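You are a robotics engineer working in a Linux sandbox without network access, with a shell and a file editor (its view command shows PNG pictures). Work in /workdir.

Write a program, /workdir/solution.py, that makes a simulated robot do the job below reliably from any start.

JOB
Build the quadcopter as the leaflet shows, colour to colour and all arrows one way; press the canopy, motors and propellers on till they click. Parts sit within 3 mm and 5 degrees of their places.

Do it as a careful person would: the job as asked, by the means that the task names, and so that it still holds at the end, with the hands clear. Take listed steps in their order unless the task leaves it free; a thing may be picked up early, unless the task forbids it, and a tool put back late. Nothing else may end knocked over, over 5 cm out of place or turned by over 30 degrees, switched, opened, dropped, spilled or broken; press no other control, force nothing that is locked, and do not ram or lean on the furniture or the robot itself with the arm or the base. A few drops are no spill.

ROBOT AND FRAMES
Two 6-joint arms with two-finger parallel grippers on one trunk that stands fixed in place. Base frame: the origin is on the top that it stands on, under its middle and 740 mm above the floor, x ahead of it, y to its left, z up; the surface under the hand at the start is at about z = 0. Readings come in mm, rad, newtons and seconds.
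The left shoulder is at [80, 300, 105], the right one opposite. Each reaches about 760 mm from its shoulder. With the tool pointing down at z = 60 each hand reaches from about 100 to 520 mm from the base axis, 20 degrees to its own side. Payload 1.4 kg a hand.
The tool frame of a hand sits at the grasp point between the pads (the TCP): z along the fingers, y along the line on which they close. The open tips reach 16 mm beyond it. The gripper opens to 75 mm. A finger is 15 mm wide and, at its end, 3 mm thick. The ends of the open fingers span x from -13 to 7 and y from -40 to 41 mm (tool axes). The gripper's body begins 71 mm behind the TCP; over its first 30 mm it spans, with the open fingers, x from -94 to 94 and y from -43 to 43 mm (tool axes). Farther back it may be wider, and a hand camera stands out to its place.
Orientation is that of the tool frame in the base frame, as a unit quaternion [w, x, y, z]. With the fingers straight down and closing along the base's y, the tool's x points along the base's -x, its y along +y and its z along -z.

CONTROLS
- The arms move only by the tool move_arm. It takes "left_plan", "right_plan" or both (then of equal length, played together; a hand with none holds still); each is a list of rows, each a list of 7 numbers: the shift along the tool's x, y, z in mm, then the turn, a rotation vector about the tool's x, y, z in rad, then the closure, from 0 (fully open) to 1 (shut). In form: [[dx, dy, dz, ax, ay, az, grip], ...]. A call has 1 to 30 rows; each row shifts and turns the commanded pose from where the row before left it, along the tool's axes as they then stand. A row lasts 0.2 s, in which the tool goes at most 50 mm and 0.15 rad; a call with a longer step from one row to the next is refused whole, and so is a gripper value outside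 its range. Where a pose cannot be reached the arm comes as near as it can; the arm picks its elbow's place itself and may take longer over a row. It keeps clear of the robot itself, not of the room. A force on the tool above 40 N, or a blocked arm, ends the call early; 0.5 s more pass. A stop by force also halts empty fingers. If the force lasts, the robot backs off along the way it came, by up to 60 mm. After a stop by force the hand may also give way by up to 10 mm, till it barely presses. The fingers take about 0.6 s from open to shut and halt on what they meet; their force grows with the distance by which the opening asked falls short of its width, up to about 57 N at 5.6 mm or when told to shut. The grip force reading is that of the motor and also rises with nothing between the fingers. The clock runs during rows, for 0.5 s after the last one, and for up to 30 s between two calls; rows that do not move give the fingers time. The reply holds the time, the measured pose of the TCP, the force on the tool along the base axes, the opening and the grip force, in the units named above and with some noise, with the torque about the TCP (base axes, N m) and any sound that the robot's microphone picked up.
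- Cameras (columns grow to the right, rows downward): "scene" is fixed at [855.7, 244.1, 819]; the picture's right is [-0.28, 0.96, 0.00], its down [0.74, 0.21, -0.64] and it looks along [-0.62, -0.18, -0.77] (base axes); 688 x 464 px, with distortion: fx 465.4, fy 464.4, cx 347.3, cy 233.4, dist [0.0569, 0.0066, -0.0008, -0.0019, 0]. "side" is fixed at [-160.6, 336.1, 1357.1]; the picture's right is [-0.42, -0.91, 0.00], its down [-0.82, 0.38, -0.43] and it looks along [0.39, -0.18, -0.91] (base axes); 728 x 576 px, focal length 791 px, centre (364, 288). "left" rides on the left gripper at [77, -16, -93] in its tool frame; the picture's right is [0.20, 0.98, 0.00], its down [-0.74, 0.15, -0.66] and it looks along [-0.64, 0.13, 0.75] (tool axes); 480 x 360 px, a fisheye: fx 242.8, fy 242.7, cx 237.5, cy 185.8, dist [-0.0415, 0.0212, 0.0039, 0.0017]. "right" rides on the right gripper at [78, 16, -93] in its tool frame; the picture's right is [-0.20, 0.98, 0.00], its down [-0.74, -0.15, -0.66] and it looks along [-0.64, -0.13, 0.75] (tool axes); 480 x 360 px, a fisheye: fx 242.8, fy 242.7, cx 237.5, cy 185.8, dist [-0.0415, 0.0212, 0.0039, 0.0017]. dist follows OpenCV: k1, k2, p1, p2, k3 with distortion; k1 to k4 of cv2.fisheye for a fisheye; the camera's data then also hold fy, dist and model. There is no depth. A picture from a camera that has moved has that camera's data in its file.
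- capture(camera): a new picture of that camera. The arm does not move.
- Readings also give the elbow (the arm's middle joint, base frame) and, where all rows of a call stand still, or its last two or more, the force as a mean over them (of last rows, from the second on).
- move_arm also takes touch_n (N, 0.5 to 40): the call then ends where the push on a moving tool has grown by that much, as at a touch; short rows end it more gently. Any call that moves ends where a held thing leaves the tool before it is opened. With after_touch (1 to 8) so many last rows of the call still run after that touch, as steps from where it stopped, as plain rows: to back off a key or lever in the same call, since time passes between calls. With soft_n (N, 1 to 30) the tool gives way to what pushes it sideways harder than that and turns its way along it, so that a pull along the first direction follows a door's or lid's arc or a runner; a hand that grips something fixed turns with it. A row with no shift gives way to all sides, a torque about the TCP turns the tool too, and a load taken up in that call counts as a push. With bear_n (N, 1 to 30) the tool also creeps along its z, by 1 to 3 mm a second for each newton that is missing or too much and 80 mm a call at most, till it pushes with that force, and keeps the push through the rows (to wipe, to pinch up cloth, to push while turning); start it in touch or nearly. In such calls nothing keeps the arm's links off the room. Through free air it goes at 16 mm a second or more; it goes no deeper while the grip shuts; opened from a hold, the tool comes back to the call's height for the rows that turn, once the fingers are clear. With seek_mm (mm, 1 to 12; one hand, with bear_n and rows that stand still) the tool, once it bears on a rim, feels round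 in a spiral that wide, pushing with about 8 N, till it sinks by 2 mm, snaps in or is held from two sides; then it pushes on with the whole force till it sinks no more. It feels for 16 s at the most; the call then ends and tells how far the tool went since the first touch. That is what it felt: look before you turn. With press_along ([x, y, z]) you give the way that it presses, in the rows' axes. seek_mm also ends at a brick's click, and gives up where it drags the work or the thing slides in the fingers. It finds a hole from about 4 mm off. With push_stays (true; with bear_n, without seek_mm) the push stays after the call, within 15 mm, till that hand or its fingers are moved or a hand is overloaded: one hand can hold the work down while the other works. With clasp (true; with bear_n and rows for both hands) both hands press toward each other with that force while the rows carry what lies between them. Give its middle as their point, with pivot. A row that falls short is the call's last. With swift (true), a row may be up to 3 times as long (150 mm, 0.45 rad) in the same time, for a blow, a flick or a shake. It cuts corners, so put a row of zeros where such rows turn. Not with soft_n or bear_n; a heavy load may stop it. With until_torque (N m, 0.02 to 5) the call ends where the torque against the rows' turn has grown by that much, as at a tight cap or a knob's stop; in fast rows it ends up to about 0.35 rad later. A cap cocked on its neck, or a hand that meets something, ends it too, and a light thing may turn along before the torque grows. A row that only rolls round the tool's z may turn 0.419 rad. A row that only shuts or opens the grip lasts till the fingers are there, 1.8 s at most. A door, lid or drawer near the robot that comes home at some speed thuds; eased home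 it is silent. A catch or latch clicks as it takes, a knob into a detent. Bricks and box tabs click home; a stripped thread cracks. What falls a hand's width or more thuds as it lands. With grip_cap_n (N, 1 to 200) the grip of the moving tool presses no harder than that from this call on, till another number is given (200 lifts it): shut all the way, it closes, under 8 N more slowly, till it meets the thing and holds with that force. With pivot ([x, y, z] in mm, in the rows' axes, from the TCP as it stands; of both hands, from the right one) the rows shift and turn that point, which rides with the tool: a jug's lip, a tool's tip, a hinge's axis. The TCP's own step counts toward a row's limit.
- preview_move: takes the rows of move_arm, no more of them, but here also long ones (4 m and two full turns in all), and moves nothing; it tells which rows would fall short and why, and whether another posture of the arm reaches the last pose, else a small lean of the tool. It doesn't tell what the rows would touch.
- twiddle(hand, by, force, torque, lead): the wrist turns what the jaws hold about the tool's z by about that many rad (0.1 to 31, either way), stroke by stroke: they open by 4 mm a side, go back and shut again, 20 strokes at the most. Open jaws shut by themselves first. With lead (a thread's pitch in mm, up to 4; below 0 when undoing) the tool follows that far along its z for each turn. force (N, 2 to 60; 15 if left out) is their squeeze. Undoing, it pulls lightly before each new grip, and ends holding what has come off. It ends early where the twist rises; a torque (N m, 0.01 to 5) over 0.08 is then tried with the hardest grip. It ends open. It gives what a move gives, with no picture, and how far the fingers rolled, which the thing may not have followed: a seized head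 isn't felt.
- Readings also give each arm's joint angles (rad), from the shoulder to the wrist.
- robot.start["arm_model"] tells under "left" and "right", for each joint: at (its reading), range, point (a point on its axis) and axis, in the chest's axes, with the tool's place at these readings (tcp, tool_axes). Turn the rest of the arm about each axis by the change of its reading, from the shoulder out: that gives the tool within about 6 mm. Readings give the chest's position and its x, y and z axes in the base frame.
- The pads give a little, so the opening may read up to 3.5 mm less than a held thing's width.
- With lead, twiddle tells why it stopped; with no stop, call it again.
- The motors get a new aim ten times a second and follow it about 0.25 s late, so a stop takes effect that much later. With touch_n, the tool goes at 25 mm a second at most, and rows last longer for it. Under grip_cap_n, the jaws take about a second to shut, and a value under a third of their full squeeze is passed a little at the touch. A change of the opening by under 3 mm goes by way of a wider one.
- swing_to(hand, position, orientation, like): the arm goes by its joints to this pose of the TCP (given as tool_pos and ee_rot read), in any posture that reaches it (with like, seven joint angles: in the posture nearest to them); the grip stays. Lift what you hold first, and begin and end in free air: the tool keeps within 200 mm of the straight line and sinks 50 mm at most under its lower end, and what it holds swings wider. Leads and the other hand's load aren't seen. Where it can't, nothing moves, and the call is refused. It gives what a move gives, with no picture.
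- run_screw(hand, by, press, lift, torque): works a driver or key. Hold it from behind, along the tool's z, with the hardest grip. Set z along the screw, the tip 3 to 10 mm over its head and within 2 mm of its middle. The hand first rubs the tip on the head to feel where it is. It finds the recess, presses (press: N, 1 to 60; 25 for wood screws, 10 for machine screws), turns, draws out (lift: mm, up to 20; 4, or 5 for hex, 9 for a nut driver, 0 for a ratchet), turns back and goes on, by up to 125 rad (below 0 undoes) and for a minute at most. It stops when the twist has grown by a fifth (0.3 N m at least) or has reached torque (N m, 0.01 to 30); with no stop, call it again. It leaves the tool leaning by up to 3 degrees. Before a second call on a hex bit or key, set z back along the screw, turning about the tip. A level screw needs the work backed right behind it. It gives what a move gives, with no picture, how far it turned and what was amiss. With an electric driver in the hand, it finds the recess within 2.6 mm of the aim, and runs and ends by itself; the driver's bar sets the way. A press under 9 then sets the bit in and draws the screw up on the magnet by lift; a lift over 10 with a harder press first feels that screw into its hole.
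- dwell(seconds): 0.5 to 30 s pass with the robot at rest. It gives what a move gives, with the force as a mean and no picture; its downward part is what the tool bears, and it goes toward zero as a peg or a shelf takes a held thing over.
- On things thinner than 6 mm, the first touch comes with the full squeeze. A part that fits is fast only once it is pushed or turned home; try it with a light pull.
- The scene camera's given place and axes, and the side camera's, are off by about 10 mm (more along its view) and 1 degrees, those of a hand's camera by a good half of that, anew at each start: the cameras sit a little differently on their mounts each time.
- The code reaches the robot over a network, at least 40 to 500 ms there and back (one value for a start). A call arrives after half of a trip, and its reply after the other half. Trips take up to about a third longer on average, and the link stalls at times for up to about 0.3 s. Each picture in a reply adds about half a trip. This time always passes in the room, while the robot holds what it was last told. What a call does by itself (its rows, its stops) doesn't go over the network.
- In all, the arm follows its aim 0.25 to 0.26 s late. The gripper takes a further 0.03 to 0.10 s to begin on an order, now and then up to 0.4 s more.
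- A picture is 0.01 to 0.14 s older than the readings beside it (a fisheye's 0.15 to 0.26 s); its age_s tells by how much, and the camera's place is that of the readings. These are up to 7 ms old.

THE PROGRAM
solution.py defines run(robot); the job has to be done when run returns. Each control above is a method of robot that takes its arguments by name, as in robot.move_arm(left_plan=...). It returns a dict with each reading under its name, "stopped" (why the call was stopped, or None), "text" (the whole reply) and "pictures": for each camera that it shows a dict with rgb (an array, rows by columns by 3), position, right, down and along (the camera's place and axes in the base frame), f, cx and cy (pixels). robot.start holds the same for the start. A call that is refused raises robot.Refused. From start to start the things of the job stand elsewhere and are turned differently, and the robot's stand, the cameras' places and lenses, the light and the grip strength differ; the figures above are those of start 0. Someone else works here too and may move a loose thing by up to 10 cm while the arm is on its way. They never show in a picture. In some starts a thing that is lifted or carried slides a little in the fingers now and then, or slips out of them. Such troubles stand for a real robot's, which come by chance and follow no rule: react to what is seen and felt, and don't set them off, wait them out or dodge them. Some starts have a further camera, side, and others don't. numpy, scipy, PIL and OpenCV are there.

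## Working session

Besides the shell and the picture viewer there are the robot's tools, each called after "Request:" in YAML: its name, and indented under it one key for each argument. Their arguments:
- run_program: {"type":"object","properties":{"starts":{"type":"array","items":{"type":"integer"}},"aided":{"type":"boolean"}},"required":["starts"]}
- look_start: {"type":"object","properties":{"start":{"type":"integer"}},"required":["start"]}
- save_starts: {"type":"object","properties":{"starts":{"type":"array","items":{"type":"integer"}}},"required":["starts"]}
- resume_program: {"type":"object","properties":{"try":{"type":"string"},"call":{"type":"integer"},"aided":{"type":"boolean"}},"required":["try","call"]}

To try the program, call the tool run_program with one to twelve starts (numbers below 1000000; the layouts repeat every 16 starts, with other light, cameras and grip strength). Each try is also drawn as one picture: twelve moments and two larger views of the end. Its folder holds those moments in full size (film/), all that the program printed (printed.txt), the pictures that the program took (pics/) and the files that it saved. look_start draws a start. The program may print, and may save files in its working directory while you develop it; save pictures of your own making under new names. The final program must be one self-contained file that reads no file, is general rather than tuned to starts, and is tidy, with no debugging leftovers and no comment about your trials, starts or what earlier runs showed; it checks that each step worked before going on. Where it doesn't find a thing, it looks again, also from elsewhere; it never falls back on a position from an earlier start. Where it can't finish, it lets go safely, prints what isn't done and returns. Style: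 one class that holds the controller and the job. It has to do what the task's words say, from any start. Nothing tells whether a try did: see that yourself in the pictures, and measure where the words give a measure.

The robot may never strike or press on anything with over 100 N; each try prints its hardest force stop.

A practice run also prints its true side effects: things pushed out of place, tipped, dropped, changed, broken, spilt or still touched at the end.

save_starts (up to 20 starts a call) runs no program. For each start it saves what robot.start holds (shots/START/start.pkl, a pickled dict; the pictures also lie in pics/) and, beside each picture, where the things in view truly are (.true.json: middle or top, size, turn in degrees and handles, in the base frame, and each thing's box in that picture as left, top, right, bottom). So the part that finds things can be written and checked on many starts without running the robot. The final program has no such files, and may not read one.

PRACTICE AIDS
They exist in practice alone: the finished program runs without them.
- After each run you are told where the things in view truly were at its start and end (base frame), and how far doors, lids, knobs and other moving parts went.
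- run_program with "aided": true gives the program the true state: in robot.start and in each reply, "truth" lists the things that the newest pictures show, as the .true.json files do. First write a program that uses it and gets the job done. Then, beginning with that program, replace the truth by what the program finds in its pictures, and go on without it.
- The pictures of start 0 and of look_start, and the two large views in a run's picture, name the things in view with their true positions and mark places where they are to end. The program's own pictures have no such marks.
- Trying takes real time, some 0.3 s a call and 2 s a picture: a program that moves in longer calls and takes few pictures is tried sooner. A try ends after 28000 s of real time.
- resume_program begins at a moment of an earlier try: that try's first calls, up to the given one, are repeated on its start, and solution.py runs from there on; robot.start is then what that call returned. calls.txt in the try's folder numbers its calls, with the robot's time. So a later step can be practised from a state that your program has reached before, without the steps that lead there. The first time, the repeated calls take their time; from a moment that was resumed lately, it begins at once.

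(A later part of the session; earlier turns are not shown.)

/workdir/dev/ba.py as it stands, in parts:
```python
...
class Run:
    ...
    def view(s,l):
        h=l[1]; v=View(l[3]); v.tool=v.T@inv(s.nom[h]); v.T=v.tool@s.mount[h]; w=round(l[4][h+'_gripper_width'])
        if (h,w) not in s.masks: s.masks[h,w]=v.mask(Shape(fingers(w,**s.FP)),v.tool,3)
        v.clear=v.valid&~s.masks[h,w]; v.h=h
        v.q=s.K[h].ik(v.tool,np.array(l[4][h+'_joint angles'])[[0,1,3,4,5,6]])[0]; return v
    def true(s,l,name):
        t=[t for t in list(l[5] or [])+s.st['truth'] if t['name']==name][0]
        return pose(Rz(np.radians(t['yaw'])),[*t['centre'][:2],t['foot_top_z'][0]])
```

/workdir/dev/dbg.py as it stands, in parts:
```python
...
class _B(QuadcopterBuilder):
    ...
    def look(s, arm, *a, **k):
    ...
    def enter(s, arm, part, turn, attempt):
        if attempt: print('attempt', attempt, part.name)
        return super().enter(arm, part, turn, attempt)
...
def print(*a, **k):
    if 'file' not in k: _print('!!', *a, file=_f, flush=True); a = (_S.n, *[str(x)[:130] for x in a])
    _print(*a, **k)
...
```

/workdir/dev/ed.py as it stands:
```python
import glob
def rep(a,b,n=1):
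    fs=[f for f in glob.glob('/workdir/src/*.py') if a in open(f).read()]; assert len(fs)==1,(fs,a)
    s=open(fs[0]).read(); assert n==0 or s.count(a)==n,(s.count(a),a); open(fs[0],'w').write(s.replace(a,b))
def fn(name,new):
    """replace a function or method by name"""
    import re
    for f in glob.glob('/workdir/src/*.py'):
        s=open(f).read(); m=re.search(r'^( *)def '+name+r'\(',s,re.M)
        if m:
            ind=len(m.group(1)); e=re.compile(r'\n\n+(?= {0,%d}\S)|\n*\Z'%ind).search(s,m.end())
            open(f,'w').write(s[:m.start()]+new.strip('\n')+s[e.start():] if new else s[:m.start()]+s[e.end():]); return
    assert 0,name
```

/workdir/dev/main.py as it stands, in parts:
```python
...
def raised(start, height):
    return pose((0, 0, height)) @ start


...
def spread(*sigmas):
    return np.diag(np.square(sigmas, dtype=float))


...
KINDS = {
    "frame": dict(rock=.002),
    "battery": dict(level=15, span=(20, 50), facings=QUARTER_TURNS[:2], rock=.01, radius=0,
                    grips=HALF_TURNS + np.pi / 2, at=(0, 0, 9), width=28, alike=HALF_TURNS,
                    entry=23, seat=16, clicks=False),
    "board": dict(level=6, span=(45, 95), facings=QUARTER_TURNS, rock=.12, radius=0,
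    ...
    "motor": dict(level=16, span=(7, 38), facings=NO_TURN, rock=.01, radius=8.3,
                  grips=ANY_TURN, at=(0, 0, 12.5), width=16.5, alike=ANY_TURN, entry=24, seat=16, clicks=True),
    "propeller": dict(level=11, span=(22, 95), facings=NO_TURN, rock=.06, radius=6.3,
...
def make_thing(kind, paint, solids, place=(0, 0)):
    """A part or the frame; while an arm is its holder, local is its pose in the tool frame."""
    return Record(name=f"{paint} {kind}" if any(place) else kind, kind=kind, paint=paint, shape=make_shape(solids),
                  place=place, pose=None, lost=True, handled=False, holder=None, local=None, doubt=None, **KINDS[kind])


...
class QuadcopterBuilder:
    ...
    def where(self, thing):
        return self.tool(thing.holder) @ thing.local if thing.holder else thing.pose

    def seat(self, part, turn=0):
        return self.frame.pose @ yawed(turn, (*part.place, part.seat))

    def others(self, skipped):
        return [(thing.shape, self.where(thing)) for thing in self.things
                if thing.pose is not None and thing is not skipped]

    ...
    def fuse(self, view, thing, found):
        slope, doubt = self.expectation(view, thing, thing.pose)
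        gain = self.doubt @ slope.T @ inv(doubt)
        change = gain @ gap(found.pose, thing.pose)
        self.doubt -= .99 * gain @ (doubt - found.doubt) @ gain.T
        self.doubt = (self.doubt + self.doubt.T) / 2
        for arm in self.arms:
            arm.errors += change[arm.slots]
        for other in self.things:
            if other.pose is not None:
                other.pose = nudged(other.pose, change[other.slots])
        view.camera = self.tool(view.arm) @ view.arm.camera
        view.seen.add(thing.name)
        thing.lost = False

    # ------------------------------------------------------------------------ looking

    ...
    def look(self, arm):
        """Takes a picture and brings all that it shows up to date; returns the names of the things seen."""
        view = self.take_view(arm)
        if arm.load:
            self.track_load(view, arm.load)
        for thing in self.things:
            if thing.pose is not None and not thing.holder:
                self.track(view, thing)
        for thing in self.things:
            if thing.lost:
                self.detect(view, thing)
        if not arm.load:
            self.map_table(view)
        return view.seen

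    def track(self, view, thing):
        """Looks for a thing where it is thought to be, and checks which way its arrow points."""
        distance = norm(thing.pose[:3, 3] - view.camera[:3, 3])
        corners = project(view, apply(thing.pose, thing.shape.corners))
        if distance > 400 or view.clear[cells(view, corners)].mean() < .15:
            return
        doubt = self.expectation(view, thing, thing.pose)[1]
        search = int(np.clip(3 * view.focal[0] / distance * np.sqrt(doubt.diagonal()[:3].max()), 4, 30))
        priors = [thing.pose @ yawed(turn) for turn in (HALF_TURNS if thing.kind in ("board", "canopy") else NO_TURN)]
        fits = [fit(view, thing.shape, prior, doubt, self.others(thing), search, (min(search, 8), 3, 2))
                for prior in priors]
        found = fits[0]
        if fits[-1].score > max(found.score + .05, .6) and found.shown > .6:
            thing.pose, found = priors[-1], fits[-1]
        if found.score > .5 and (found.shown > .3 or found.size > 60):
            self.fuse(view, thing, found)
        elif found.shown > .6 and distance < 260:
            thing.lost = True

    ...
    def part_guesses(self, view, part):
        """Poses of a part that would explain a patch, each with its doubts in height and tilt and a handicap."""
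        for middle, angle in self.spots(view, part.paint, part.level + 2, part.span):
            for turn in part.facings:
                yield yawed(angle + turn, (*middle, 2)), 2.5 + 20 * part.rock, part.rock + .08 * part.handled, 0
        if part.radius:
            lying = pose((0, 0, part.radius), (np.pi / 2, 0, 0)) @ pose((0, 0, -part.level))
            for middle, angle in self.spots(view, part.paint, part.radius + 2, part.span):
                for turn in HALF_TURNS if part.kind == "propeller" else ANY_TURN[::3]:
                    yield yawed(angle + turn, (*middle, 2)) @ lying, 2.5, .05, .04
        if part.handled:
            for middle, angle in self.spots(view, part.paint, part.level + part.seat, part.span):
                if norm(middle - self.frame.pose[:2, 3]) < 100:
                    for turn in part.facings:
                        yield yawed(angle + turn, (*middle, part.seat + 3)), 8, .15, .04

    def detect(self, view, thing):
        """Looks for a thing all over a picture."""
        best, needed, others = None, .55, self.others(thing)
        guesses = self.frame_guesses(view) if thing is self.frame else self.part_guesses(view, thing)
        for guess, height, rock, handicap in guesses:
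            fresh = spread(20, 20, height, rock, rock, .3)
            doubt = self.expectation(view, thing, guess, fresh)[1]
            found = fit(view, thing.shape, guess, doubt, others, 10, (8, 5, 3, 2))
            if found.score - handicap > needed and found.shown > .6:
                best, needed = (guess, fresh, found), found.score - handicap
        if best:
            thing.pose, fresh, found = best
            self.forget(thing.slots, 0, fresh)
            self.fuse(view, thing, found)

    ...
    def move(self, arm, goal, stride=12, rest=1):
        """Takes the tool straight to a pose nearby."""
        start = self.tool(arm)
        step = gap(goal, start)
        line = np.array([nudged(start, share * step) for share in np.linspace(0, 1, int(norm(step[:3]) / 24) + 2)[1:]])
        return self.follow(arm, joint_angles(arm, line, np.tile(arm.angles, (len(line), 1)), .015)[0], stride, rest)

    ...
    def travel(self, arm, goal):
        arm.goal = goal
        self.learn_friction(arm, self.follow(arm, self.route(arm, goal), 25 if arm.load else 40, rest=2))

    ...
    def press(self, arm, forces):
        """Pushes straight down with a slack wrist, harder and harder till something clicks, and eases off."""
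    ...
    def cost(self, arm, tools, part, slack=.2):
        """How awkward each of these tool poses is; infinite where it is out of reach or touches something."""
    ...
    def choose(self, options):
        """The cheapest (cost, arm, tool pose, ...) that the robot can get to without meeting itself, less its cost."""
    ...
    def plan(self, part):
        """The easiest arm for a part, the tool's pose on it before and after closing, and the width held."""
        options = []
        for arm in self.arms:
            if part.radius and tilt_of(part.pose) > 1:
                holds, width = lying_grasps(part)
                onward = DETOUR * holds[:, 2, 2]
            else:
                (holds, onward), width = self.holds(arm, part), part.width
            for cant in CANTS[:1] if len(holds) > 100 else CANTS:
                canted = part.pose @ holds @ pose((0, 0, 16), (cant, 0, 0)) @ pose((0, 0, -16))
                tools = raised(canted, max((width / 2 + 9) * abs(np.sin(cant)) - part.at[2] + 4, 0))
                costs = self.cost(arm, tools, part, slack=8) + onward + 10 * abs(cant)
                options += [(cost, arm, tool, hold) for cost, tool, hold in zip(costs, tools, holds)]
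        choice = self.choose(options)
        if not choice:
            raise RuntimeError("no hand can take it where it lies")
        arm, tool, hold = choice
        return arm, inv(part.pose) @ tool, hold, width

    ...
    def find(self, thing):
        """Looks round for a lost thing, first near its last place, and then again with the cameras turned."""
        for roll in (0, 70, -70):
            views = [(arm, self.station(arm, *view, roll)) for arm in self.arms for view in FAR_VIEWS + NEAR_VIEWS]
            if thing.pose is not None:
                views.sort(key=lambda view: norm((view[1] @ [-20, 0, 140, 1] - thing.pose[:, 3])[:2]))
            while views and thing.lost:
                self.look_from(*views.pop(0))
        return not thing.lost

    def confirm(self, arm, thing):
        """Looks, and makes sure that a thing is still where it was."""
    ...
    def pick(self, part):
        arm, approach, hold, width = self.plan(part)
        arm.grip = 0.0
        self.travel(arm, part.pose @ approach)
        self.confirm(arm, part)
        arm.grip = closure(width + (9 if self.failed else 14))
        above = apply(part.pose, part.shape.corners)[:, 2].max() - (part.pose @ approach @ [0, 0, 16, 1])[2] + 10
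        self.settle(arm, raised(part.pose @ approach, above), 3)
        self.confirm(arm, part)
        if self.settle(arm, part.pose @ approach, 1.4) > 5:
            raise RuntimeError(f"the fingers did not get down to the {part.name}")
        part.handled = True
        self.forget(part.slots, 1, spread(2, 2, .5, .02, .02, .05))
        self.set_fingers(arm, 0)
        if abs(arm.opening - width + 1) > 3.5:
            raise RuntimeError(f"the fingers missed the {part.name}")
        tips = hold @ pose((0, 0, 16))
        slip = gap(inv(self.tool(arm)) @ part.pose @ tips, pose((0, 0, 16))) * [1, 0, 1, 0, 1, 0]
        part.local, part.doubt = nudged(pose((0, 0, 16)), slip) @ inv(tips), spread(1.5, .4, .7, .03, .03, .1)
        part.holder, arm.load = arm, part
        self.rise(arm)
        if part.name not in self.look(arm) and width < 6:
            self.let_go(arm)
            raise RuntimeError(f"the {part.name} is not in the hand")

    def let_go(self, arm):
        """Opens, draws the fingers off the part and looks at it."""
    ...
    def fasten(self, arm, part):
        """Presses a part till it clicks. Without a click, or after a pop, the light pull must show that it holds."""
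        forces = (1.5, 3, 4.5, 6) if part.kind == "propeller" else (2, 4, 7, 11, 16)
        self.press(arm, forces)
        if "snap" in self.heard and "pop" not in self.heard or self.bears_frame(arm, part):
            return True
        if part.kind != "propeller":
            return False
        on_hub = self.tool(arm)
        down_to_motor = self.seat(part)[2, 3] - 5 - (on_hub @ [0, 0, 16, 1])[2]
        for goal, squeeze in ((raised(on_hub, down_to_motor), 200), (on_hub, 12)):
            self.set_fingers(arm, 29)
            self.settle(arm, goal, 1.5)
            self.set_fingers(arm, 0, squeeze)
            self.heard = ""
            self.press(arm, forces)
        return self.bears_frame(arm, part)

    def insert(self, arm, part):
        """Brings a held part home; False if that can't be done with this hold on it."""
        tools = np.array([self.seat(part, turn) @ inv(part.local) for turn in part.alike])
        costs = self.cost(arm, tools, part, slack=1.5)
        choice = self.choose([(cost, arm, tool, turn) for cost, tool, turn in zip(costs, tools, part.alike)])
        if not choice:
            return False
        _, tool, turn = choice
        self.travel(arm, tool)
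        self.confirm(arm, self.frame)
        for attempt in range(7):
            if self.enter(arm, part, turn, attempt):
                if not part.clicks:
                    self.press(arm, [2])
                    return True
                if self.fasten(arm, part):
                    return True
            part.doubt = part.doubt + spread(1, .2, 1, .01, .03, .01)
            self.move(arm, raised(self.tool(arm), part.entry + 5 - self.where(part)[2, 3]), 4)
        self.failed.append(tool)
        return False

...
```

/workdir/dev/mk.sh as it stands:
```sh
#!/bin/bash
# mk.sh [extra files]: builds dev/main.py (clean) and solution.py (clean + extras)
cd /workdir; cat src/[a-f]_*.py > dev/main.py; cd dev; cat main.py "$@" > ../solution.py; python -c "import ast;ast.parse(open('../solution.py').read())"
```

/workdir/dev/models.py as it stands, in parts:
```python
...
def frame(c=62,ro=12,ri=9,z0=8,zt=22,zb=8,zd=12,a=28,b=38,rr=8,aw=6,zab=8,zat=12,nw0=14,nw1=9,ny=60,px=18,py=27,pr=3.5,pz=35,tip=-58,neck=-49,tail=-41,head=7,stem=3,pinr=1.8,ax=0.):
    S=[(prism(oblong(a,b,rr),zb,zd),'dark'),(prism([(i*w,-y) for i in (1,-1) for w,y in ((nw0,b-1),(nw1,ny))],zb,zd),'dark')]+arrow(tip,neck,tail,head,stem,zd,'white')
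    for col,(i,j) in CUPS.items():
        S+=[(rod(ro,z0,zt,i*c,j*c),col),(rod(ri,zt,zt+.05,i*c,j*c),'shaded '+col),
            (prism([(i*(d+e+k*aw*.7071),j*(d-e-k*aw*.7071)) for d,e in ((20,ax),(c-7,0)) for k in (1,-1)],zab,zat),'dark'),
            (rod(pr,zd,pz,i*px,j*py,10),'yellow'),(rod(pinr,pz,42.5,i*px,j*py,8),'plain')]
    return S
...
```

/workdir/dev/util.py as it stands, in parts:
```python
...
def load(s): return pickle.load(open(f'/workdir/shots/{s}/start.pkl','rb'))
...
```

View /workdir/v/a.png

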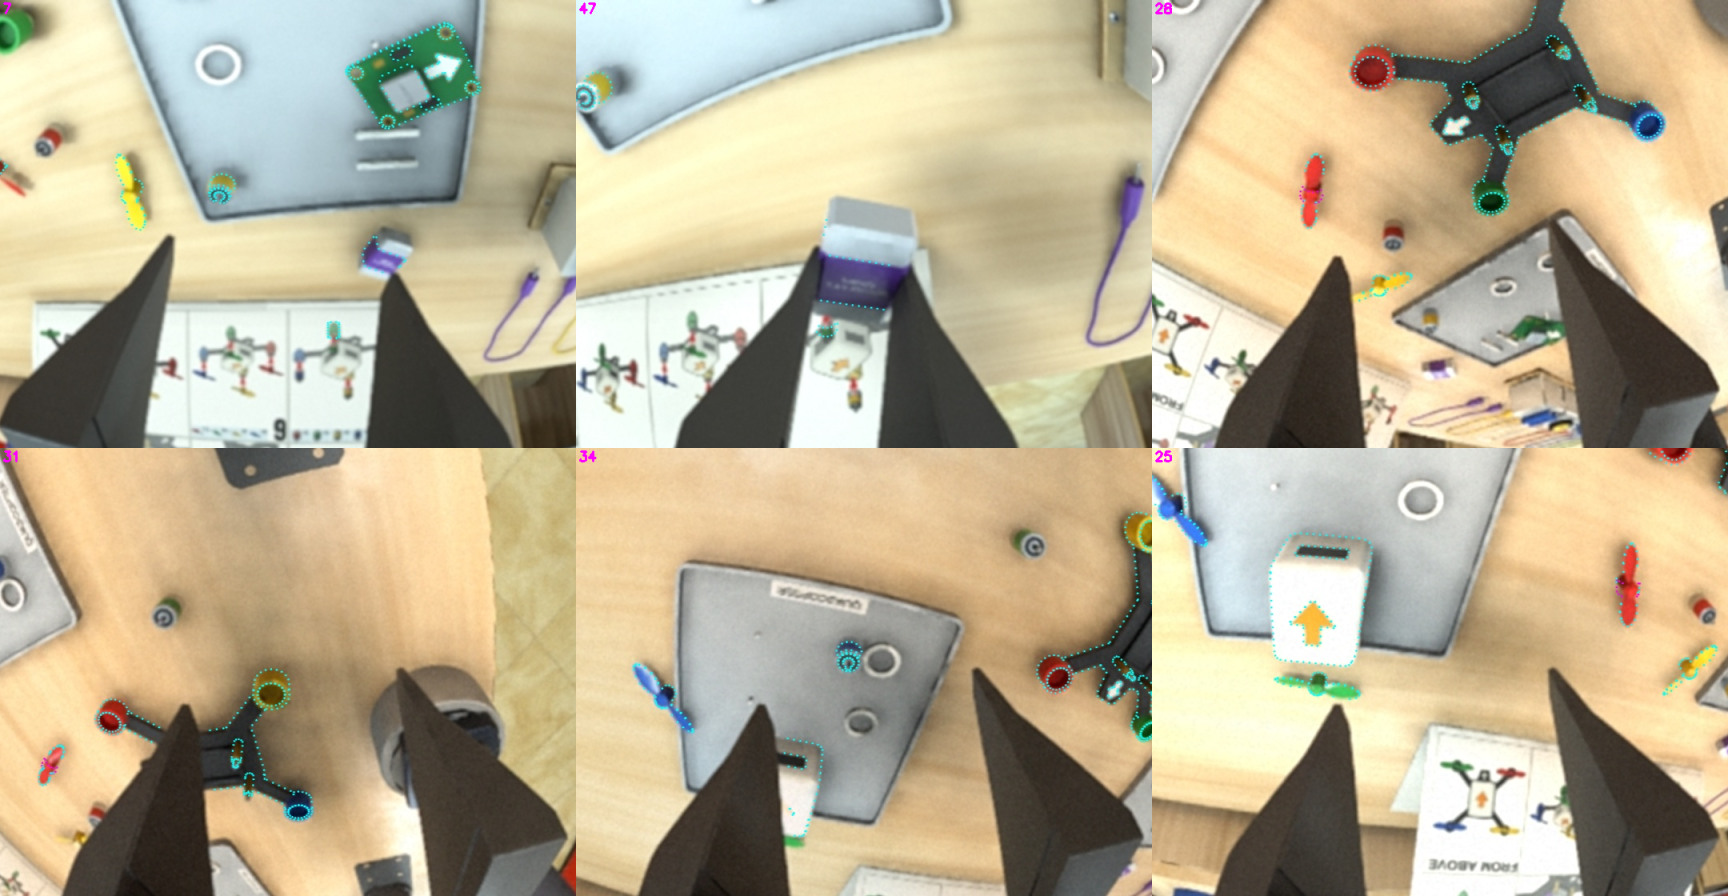

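```bash
cd /workdir/dev; cat mock.py | head -90; cat r1.py; ls ../runs; ls ../shots; python - <<'EOF'
import json,glob,numpy as np
for s in range(16):
    T={}
    for f in glob.glob(f'/workdir/shots/{s}/pics/*.true.json'):
        d=json.load(open(f)); d=d if isinstance(d,list) else d.get('things',d)
        for t in d: T[t['name']]=t
    P=np.array([t['centre'] for n,t in T.items() if any(k in n for k in('motor','propeller','flight','canopy'))])
    print(s,len(P),P.min(0),P.max(0),[(n,t['centre'][:2]) for n,t in T.items() if 'leaf' in n or 'frame' in n])
EOF
```

```text
# kinematic dry run: perfect perception, checks plans and paths
import sys,time
import main as M
from main import *
from util import load,truth
np.set_printoptions(precision=1,suppress=True,linewidth=220)
LEAF={3:(538,137,-85),5:(609,8,-99),7:(597,-37,-96),6:(636,235,-85),10:(627,-136,-85),13:(574,-150,-87)}
class Mock(QuadcopterBuilder):
    def __init__(s,n):
        s.n=n; s.calls=0; s.min={}; s.notes=[]; M.print=lambda *a:s.notes.append('['+str(a[0])+']')
        super().__init__(Record(start=load(n),Refused=OSError,preview_move=lambda **k:{'text':''})); s.TR=truth(n); s.bare[:]=True
        for k,x in s.TR.items():
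            if 'tray' in k: s.bare&=(np.abs(apply(inv(yawed(np.radians(x['yaw']),x['centre'])),TABLE)[...,:2])>np.array(x['size'][:2])/2+5).any(-1)
        for t in s.things:
            x=[x for k,x in s.TR.items() if k.endswith(t.name)]
            if not x: s.parts=[p for p in s.parts if p is not t]; s.notes.append('-'+t.name); continue
            x=x[0]; t.pose=yawed(np.radians(x['yaw']),(*x['centre'][:2],x['centre'][2]-t.shape.corners[:,2].max()/2)); t.lost=False
            if x.get('tilt',0)>60: t.pose=yawed(np.radians(x['yaw']),x['centre'])@pose(turn=(np.pi/2,0,0))@pose((0,0,-8))
    def find_camera(s,arm,p): pass
    def recover(s):
        s.failed.append(s.working.goal)
        if len(s.failed)>1: raise KeyError
    def look(s,arm,*a,**k):
        s.calls+=1
        for t in s.things: t.lost=False
        if getattr(s,'flat',None): s.flat[0].pose=s.flat[1]; s.flat=None
        return {t.name for t in s.things}
    def send(s,arm,aims,rest=1,**k):
        s.calls+=1; A=np.vstack([arm.aim,*aims]); T=linkage(arm,A)[0]; g=gap(T[1:],T[:-1])
        assert norm(g[:,:3],axis=1).max()<50 and norm(g[:,3:],axis=1).max()<.15,g
        who=sys._getframe(2).f_code.co_name
        if who in('travel',) or sys._getframe(3).f_code.co_name in ('settle','rise'):
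            P=apply(true_tool(arm,A)[0],hand_points(int(75*(1-arm.grip)),arm.side)).reshape(-1,3); d={'mast':(np.hypot(P[:,0],P[:,1])-np.where(P[:,2]<80,50,25)).min()}
            if s.n in LEAF:
                x,y,a=LEAF[s.n]; Q=apply(inv(yawed(np.radians(a+90),(x,y,0))),P); d['leaf']=np.max([(-96+.3*Q[:,2]-Q[:,0])*.96,np.abs(Q[:,1])-210,Q[:,2]-265],0).min()
            for k,v in d.items(): s.min[k]=min(s.min.get(k,(1e9,)),(int(v),getattr(s,'cur','')+who[0]))
        arm.aim=A[-1]; arm.trail=TRAIL.copy(); arm.bias*=0
        for a in A: arm.angles=np.clip(arm.angles,a-TRAIL,a+TRAIL)
        arm.opening=max(75*(1-arm.grip),getattr(s,'w',0))
    def press(s,arm,f): s.heard='snap'; s.calls+=2
    def plan(s,part):
        arm,g,h,w=super().plan(part); s.w=w-1; s.cur=part.name[0]+part.kind[:2]; sh=joint_angles(arm,part.pose@g)[1]
        s.notes.append(f'{s.cur}:{arm.name[0]}{180.1-tilt_of(g)*57.3:.0f}'+'c'*int(abs(g-h).max()>.01)+(f'~{sh:.0f}' if sh>.5 else '')); return arm,g,h,w
    def let_go(s,arm):
        p=super().let_go(arm)
        if p.pose[2,3]<12: s.notes.append(f'DOWN{p.pose[:2,3].astype(int)}t{tilt_of(p.pose)*57.3:.0f}')
        if tilt_of(p.pose)>1: s.flat=p,p.pose
if __name__=='__main__':
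  for n in [int(a) for a in sys.argv[1:]] or range(16):
    t0=time.time(); B=Mock(n)
    try: B.build()
    except KeyError: B.notes.append(f'FAIL {B.where(B.parts[0])[:3,3]}')
    print(n,f'{time.time()-t0:.0f}s',B.calls,*[x for x in B.notes if not x.endswith(('l0','r0'))],B.min)
import sys,pickle,time,glob
import main as M
from main import *
from util import sheet,truth
np.set_printoptions(precision=1,suppress=True,linewidth=220)
fit0=M.fit; FL=[]
def fit1(view,shape,*a,**k):
    f=fit0(view,shape,*a,**k); FL.append((shape,f,sys._getframe(1).f_code.co_name)); return f
M.fit=fit1
def overlay(B,v):
    im=np.ascontiguousarray(v.rgb[:,:,::-1]).astype(np.uint8)
    for t in B.things:
        if t.pose is None: continue
        for p in outline(v,t.shape,B.where(t),step=4).pixels: im[int(p[1]+.5),int(p[0]+.5)]=(255,255,0) if t.name in v.seen else (255,0,255)
    return im
stats={}
for run in sys.argv[1:]:
    st,log=pickle.load(open(f'../runs/{run}/log.pkl','rb')); TR=truth(int(run.split('start')[1])%16)
    for l in log:
        if l[0]=='pic': TR.update({t['name']:t for t in l[5]})
    cur=[None]; B=QuadcopterBuilder(Record(start=st,capture=lambda camera:{'pictures':{camera:cur[0]}})); A={a.name:a for a in B.arms}; ims=[]; t0=time.time(); first={}
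    from kin import Kin
    for l in log:
        a=A[l[1]]
        if l[0]=='move': B.read(l[3]); a.aim=Kin(st['arm_model'][a.name],np.array([0,0,105.])).ik(l[2],a.angles)[0]
        else:
            cur[0]=l[3]; FL.clear(); v=B.look(a); ims.append(overlay(B,v))
            for n in v.seen: first.setdefault(n,[]).append(len(ims)-1)
            for t in B.things:
                tr=[x for n,x in TR.items() if n.endswith(t.name)][0]; best={}
                for sh,f,who in FL:
                    if sh is t.shape and f.shown>.6:
                        dy=(np.degrees(np.arctan2(f.pose[1,0],f.pose[0,0]))-tr['yaw']); per={'motor':1,'propeller':180,'battery':180}.get(t.kind,360)
                        ok=norm(f.pose[:2,3]-tr['centre'][:2])<35 and abs((dy+per/2)%per-per/2)<20; best[ok]=max(best.get(ok,(0,)),(round(f.score,2),run[-2:],len(ims)-1,int(f.size),*f.pose[:2,3].astype(int).tolist()))
                for ok,b in best.items(): stats.setdefault((t.kind,bool(ok)),[]).append(b)
    out=[]
    for t in B.things:
        tr=[x for n,x in TR.items() if n.endswith(t.name)][0]
        if t.pose is None: out.append(f"{t.name} MISSING {tr['centre']}"); continue
        c=apply(t.pose,np.array([[0,0,t.shape.corners[:,2].max()/2]]))[0]; out.append(f"{t.name[0]}{t.kind[:2]} {c-tr['centre']}x{len(first[t.name])}{'L'*t.lost}")
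    print(run,f'{time.time()-t0:.0f}s',' '.join(out)); sheet(ims,5,f'../v/r_{run}.png',labels=range(99))
for k in sorted(stats): print(k,len(stats[k]),np.percentile([s[0] for s in stats[k]],[5,25,50,95])*100,'' if k[1] else [tuple(map(str,s)) for s in sorted(stats[k])[-3:]])
002_start8
003_start8
004_start10
004_start11
004_start4
005_start1
005_start3
005_start5
005_start7
006_start5
007_start5
008_start11
009_start1
010_start1
011_start1
012_start5
013_start5
014_start5
015_start5
016_start5
017_start5
018_start1
019_start1
0
1
10
11
12
13
14
15
2
3
4
5
6
7
8
9
0 11 [ 141. -209.    7.] [492. 422.  22.] [('quadcopter frame', [394.0, 91.0])]
1 11 [ 156. -361.    8.] [486. 257.  26.] [('quadcopter frame', [179.0, -16.0])]
2 11 [ 150. -285.    8.] [482. 328.  26.] [('quadcopter frame', [364.0, -42.0])]
3 11 [  14. -293.    8.] [377. 399.  26.] [('quadcopter frame', [313.0, 42.0]), ('quadcopter leaflet', [538.0, 137.0])]
4 11 [ 177. -362.    8.] [507. 323.  26.] [('quadcopter frame', [312.0, -16.0])]
5 11 [ 158. -268.    8.] [466. 351.  26.] [('quadcopter frame', [346.0, 7.0])]
6 11 [  84. -101.    8.] [471. 484.  26.] [('quadcopter frame', [398.0, 134.0]), ('quadcopter leaflet', [636.0, 235.0])]
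7 11 [ 134. -242.    8.] [558. 439.  22.] [('quadcopter frame', [341.0, 53.0])]
8 11 [ 158. -273.    7.] [496. 303.  26.] [('quadcopter frame', [352.0, -13.0])]
9 11 [ 165. -275.    7.] [566. 415.  22.] [('quadcopter frame', [281.0, 81.0])]
10 11 [ 144. -334.    7.] [457. 341.  26.] [('quadcopter frame', [235.0, -24.0]), ('quadcopter leaflet', [627.0, -136.0])]
11 11 [  73. -173.    7.] [386. 434.  22.] [('quadcopter frame', [222.0, 92.0])]
12 11 [ 158. -312.    8.] [474. 388.  26.] [('quadcopter frame', [344.0, 50.0])]
13 11 [ 121. -224.    8.] [519. 382.  26.] [('quadcopter frame', [354.0, -24.0]), ('quadcopter leaflet', [574.0, -150.0])]
14 11 [ 140. -273.    7.] [461. 207.  26.] [('quadcopter frame', [328.0, -48.0])]
15 11 [  84. -344.    8.] [523. 220.  26.] [('quadcopter frame', [354.0, -97.0])]
```

```bash
cd /workdir/dev; export OMP_NUM_THREADS=1; python - <<'EOF'
from ed import *
rep("at=(0, 0, 12.5)","at=(0, 0, 15.3)")
rep('''    """A part or the frame; while an arm is its holder, local is its pose in the tool frame."""''',
'''    """A part or the frame; while an arm is its holder, local is its pose in the tool frame.

    Eyes are the places from which it has been seen, and merit is its best score from there.
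    """''')
rep('''place=place, pose=None, lost=True, handled=False, holder=None, local=None, doubt=None, **KINDS[kind])
''','''place=place, pose=None, lost=True, eyes=[], merit=0, handled=False, holder=None, local=None,
                  doubt=None, **KINDS[kind])


def certain(thing):
    """A second view tells a thing on the table from its drawing on the leaflet."""
    return not thing.lost and norm(np.ptp(thing.eyes, axis=0)) > 50
''')
rep('''        thing.lost = False

''','''        thing.eyes.append(view.camera[:3, 3])
        thing.lost, thing.merit = False, max(thing.merit, found.score)

''')
rep('''            if thing.lost:
                self.detect(view, thing)''','''            if not (thing.holder or thing.name in view.seen or certain(thing) and thing.merit > .8):
                self.detect(view, thing)''')
rep('''        elif found.shown > .6 and distance < 260:''','''        elif found.shown > .6 and (distance < 260 or not certain(thing)):''')
rep('''        if found.score > .5 and (found.shown > .3 or found.size > 60):''','''        if found.score > .5 and (found.shown > (.3 if certain(thing) else .6) or found.size > 60):''')
rep('''        if part.radius:
            lying =''','''        if part.kind == "propeller" or part.radius and part.lost and not self.unseen_views:
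            lying =''')
rep('''        best, needed, others = None, .55, self.others(thing)''','''        best, needed, others = None, .55 if thing.lost else thing.merit + .1 * certain(thing), self.others(thing)''')
rep('''            thing.pose, fresh, found = best
''','''            (thing.pose, fresh, found), thing.eyes, thing.merit = best, [], 0
''')
rep('''            while views and thing.lost:''','''            while views and not certain(thing):''')
rep('''        return not thing.lost

    def confirm''','''        return certain(thing)

    def confirm''')
rep('''        if not choice:
            raise RuntimeError("no hand''','''        if not choice:
            part.lost = True
            raise RuntimeError("no hand''')
fn('insert','''
    def insert(self, arm, part):
        """Brings a held part into its place; False if that can't be done with this hold on it."""
        tools = np.array([self.seat(part, turn) @ inv(part.local) for turn in part.alike])
        costs = self.cost(arm, tools, part, slack=1.5)
        choice = self.choose([(cost, arm, tool, turn) for cost, tool, turn in zip(costs, tools, part.alike)])
        if not choice:
            return False
        _, tool, turn = choice
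        self.travel(arm, tool)
        self.confirm(arm, self.frame)
        for attempt in range(7):
            if self.enter(arm, part, turn, attempt):
                return True
            part.doubt = part.doubt + spread(1, .2, 1, .01, .03, .01)
            self.move(arm, raised(self.tool(arm), part.entry + 5 - self.where(part)[2, 3]), 4)
        self.failed.append(tool)
        return False
''')
rep('''        forces = (1.5, 3, 4.5, 6) if part.kind == "propeller" else (2, 4, 7, 11, 16)
        self.press(arm, forces)
''','''        forces = (1.5, 3, 4.5, 6) if part.kind == "propeller" else (2, 4, 7, 11, 16)
        self.press(arm, forces if part.clicks else forces[:1])
        if not part.clicks:
            return False
''')
rep('''        self.let_go(arm)
        part.lost = part.name not in self.look(arm)
        return part.clicks''','''        fast = self.fasten(arm, part)
        self.let_go(arm)
        part.lost = part.name not in self.look(arm)
        return fast''')
EOF
./mk.sh dbg.py
```

```text
(no output)
```

Request:
run_program:
  starts: [18,25,29]
  aided: true

```text
start 18: the program ran to its end; ended at 1358 s after 690 calls; force stops 0; side effects: none; picture: runs/020_start18/film.png
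truly, at the start (base frame, mm): quadcopter frame middle [364.0, -42.0, 22.0], turned -94.0 degrees; flight battery middle [366.0, 151.0, 13.0], turned 91.0 degrees; flight board middle [298.0, 167.0, 14.0], turned 11.0 degrees; canopy middle [315.0, -285.0, 26.0], turned 92.0 degrees; red motor middle [477.0, 76.0, 15.0], turned -179.0 degrees; green motor middle [482.0, -210.0, 15.0], turned -161.0 degrees; yellow motor middle [170.0, -177.0, 15.0], turned 40.0 degrees; blue motor middle [213.0, 19.0, 15.0], turned 130.0 degrees; red propeller middle [342.0, 328.0, 8.0], turned -97.0 degrees; green propeller middle [150.0, -5.0, 8.0], turned -26.0 degrees; yellow propeller middle [426.0, 298.0, 9.0], turned -143.0 degrees; blue propeller middle [415.0, -166.0, 12.0], turned -28.0 degrees; second quadcopter tray middle [326.0, -246.0, 6.0], turned -88.0 degrees; first quadcopter tray middle [330.0, 195.0, 6.0], turned -90.0 degrees; yellow plug middle [538.0, 517.0, 7.0], turned 90.0 degrees; purple lead middle [648.0, 430.0, 3.0]
truly, at the end (base frame, mm): quadcopter frame middle [358.0, -41.0, 22.0], turned -94.0 degrees; flight battery middle [359.0, -40.0, 25.0], turned 86.0 degrees; flight board middle [358.0, -41.0, 43.0], turned -94.0 degrees; canopy middle [358.0, -41.0, 38.0], turned -94.0 degrees; red motor middle [301.0, 26.0, 31.0], turned -160.0 degrees; green motor middle [292.0, -98.0, 31.0], turned 168.0 degrees; yellow motor middle [425.0, 16.0, 32.0], turned -49.0 degrees; blue motor middle [415.0, -107.0, 31.0], turned 146.0 degrees; red propeller middle [301.0, 26.0, 47.0], turned 130.0 degrees; green propeller middle [292.0, -98.0, 47.0], turned 41.0 degrees; yellow propeller middle [425.0, 16.0, 48.0], turned 147.0 degrees; blue propeller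 middle [415.0, -107.0, 47.0], turned 24.0 degrees; second quadcopter tray middle [326.0, -246.0, 6.0], turned -88.0 degrees; first quadcopter tray middle [330.0, 195.0, 6.0], turned -90.0 degrees; wiring chart middle [290.0, 719.0, 133.0], turned 91.0 degrees; yellow plug middle [538.0, 517.0, 7.0], turned 90.0 degrees
104 put down canopy
147 pull test canopy False
353 pull test green propeller False
370 pull test green propeller False
401 pull test green propeller False
420 pull test green propeller True
454 pull test yellow propeller False
474 pull test yellow propeller False
507 pull test yellow propeller False
526 pull test yellow propeller False
561 pull test yellow propeller False
579 pull test yellow propeller False
613 pull test yellow propeller False
632 pull test yellow propeller True
665 pull test blue propeller False
685 pull test blue propeller True
690 The quadcopter is built.

start 25: the program ran to its end; ended at 791 s after 418 calls; force stops 0; side effects: none; picture: runs/020_start25/film.png
truly, at the start (base frame, mm): quadcopter frame middle [281.0, 81.0, 22.0], turned 14.0 degrees; flight battery middle [329.0, 288.0, 13.0], turned 176.0 degrees; flight board middle [170.0, 338.0, 7.0], turned 152.0 degrees; canopy middle [436.0, 111.0, 22.0], turned 134.0 degrees; red motor middle [273.0, 415.0, 15.0], turned 127.0 degrees; green motor middle [428.0, 9.0, 15.0], turned 125.0 degrees; yellow motor middle [178.0, 229.0, 15.0], turned 104.0 degrees; blue motor middle [165.0, -63.0, 15.0], turned 153.0 degrees; red propeller middle [269.0, 284.0, 12.0], turned -101.0 degrees; green propeller middle [426.0, -235.0, 12.0], turned -156.0 degrees; yellow propeller middle [566.0, 318.0, 8.0], turned 99.0 degrees; blue propeller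 middle [278.0, -275.0, 8.0], turned 15.0 degrees; first quadcopter tray middle [330.0, 295.0, 6.0], turned -90.0 degrees; second quadcopter tray middle [330.0, -155.0, 6.0], turned -90.0 degrees; purple plug middle [536.0, 501.0, 7.0], turned 90.0 degrees; purple plug middle [536.0, 559.0, 7.0], turned 90.0 degrees
truly, at the end (base frame, mm): quadcopter frame middle [279.0, 82.0, 22.0], turned 14.0 degrees; flight battery middle [279.0, 82.0, 25.0], turned -167.0 degrees; flight board middle [279.0, 82.0, 43.0], turned 14.0 degrees; canopy middle [279.0, 82.0, 38.0], turned 14.0 degrees; red motor middle [234.0, 7.0, 31.0], turned 33.0 degrees; green motor middle [354.0, 36.0, 31.0], turned -151.0 degrees; yellow motor middle [204.0, 127.0, 31.0], turned 21.0 degrees; blue motor middle [325.0, 157.0, 31.0], turned 169.0 degrees; red propeller middle [234.0, 7.0, 47.0], turned 119.0 degrees; green propeller middle [354.0, 36.0, 47.0], turned -136.0 degrees; yellow propeller middle [204.0, 127.0, 47.0], turned -62.0 degrees; blue propeller middle [325.0, 157.0, 47.0], turned 58.0 degrees; first quadcopter tray middle [330.0, 295.0, 6.0], turned -90.0 degrees; second quadcopter tray middle [329.0, -153.0, 6.0], turned -90.0 degrees; purple plug middle [536.0, 501.0, 7.0], turned 90.0 degrees; purple plug middle [536.0, 559.0, 7.0], turned 90.0 degrees
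204 blue motor: the blue motor is not where it was last seen
316 pull test yellow propeller False
335 pull test yellow propeller False
366 pull test yellow propeller False
385 pull test yellow propeller True
418 The quadcopter is built.

start 29: the program ran to its end; ended at 766 s after 467 calls; force stops 0; side effects: none; picture: runs/020_start29/film.png
truly, at the start (base frame, mm): quadcopter frame middle [354.0, -24.0, 22.0], turned -94.0 degrees; flight battery middle [169.0, 285.0, 9.0], turned 95.0 degrees; flight board middle [339.0, 120.0, 17.0], turned -2.0 degrees; canopy middle [400.0, -224.0, 26.0], turned -7.0 degrees; red motor middle [210.0, 189.0, 15.0], turned -151.0 degrees; green motor middle [402.0, -132.0, 15.0], turned 96.0 degrees; yellow motor middle [311.0, 382.0, 15.0], turned -79.0 degrees; blue motor middle [243.0, -211.0, 19.0], turned 8.0 degrees; red propeller middle [148.0, 7.0, 8.0], turned 47.0 degrees; green propeller middle [209.0, -128.0, 8.0], turned -79.0 degrees; yellow propeller middle [519.0, 247.0, 8.0], turned -18.0 degrees; blue propeller middle [121.0, -116.0, 8.0], turned 71.0 degrees; second quadcopter tray middle [330.0, -255.0, 6.0], turned -90.0 degrees; first quadcopter tray middle [330.0, 195.0, 6.0], turned -90.0 degrees; purple plug middle [536.0, 401.0, 7.0], turned 90.0 degrees; quadcopter leaflet middle [574.0, -150.0, 133.0], turned -87.0 degrees
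truly, at the end (base frame, mm): quadcopter frame middle [354.0, -22.0, 22.0], turned -94.0 degrees; flight battery middle [355.0, -21.0, 25.0], turned -94.0 degrees; flight board middle [355.0, -22.0, 43.0], turned -94.0 degrees; canopy middle [354.0, -22.0, 38.0], turned -94.0 degrees; red motor middle [297.0, 44.0, 31.0], turned -167.0 degrees; green motor middle [289.0, -80.0, 31.0], turned 65.0 degrees; yellow motor middle [420.0, 36.0, 31.0], turned -158.0 degrees; blue motor middle [412.0, -88.0, 31.0], turned 60.0 degrees; red propeller middle [297.0, 44.0, 47.0], turned 101.0 degrees; green propeller middle [289.0, -80.0, 47.0], turned -124.0 degrees; yellow propeller middle [420.0, 36.0, 47.0], turned -33.0 degrees; blue propeller middle [412.0, -88.0, 47.0], turned 72.0 degrees; second quadcopter tray middle [330.0, -255.0, 6.0], turned -90.0 degrees; first quadcopter tray middle [330.0, 195.0, 6.0], turned -90.0 degrees; wiring chart middle [279.0, 731.0, 133.0], turned 88.0 degrees; purple plug middle [536.0, 459.0, 7.0], turned 90.0 degrees
118 battery: the fingers missed the battery
141 put down battery
157 battery: the battery is not where it was last seen
467 The quadcopter is built.
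```

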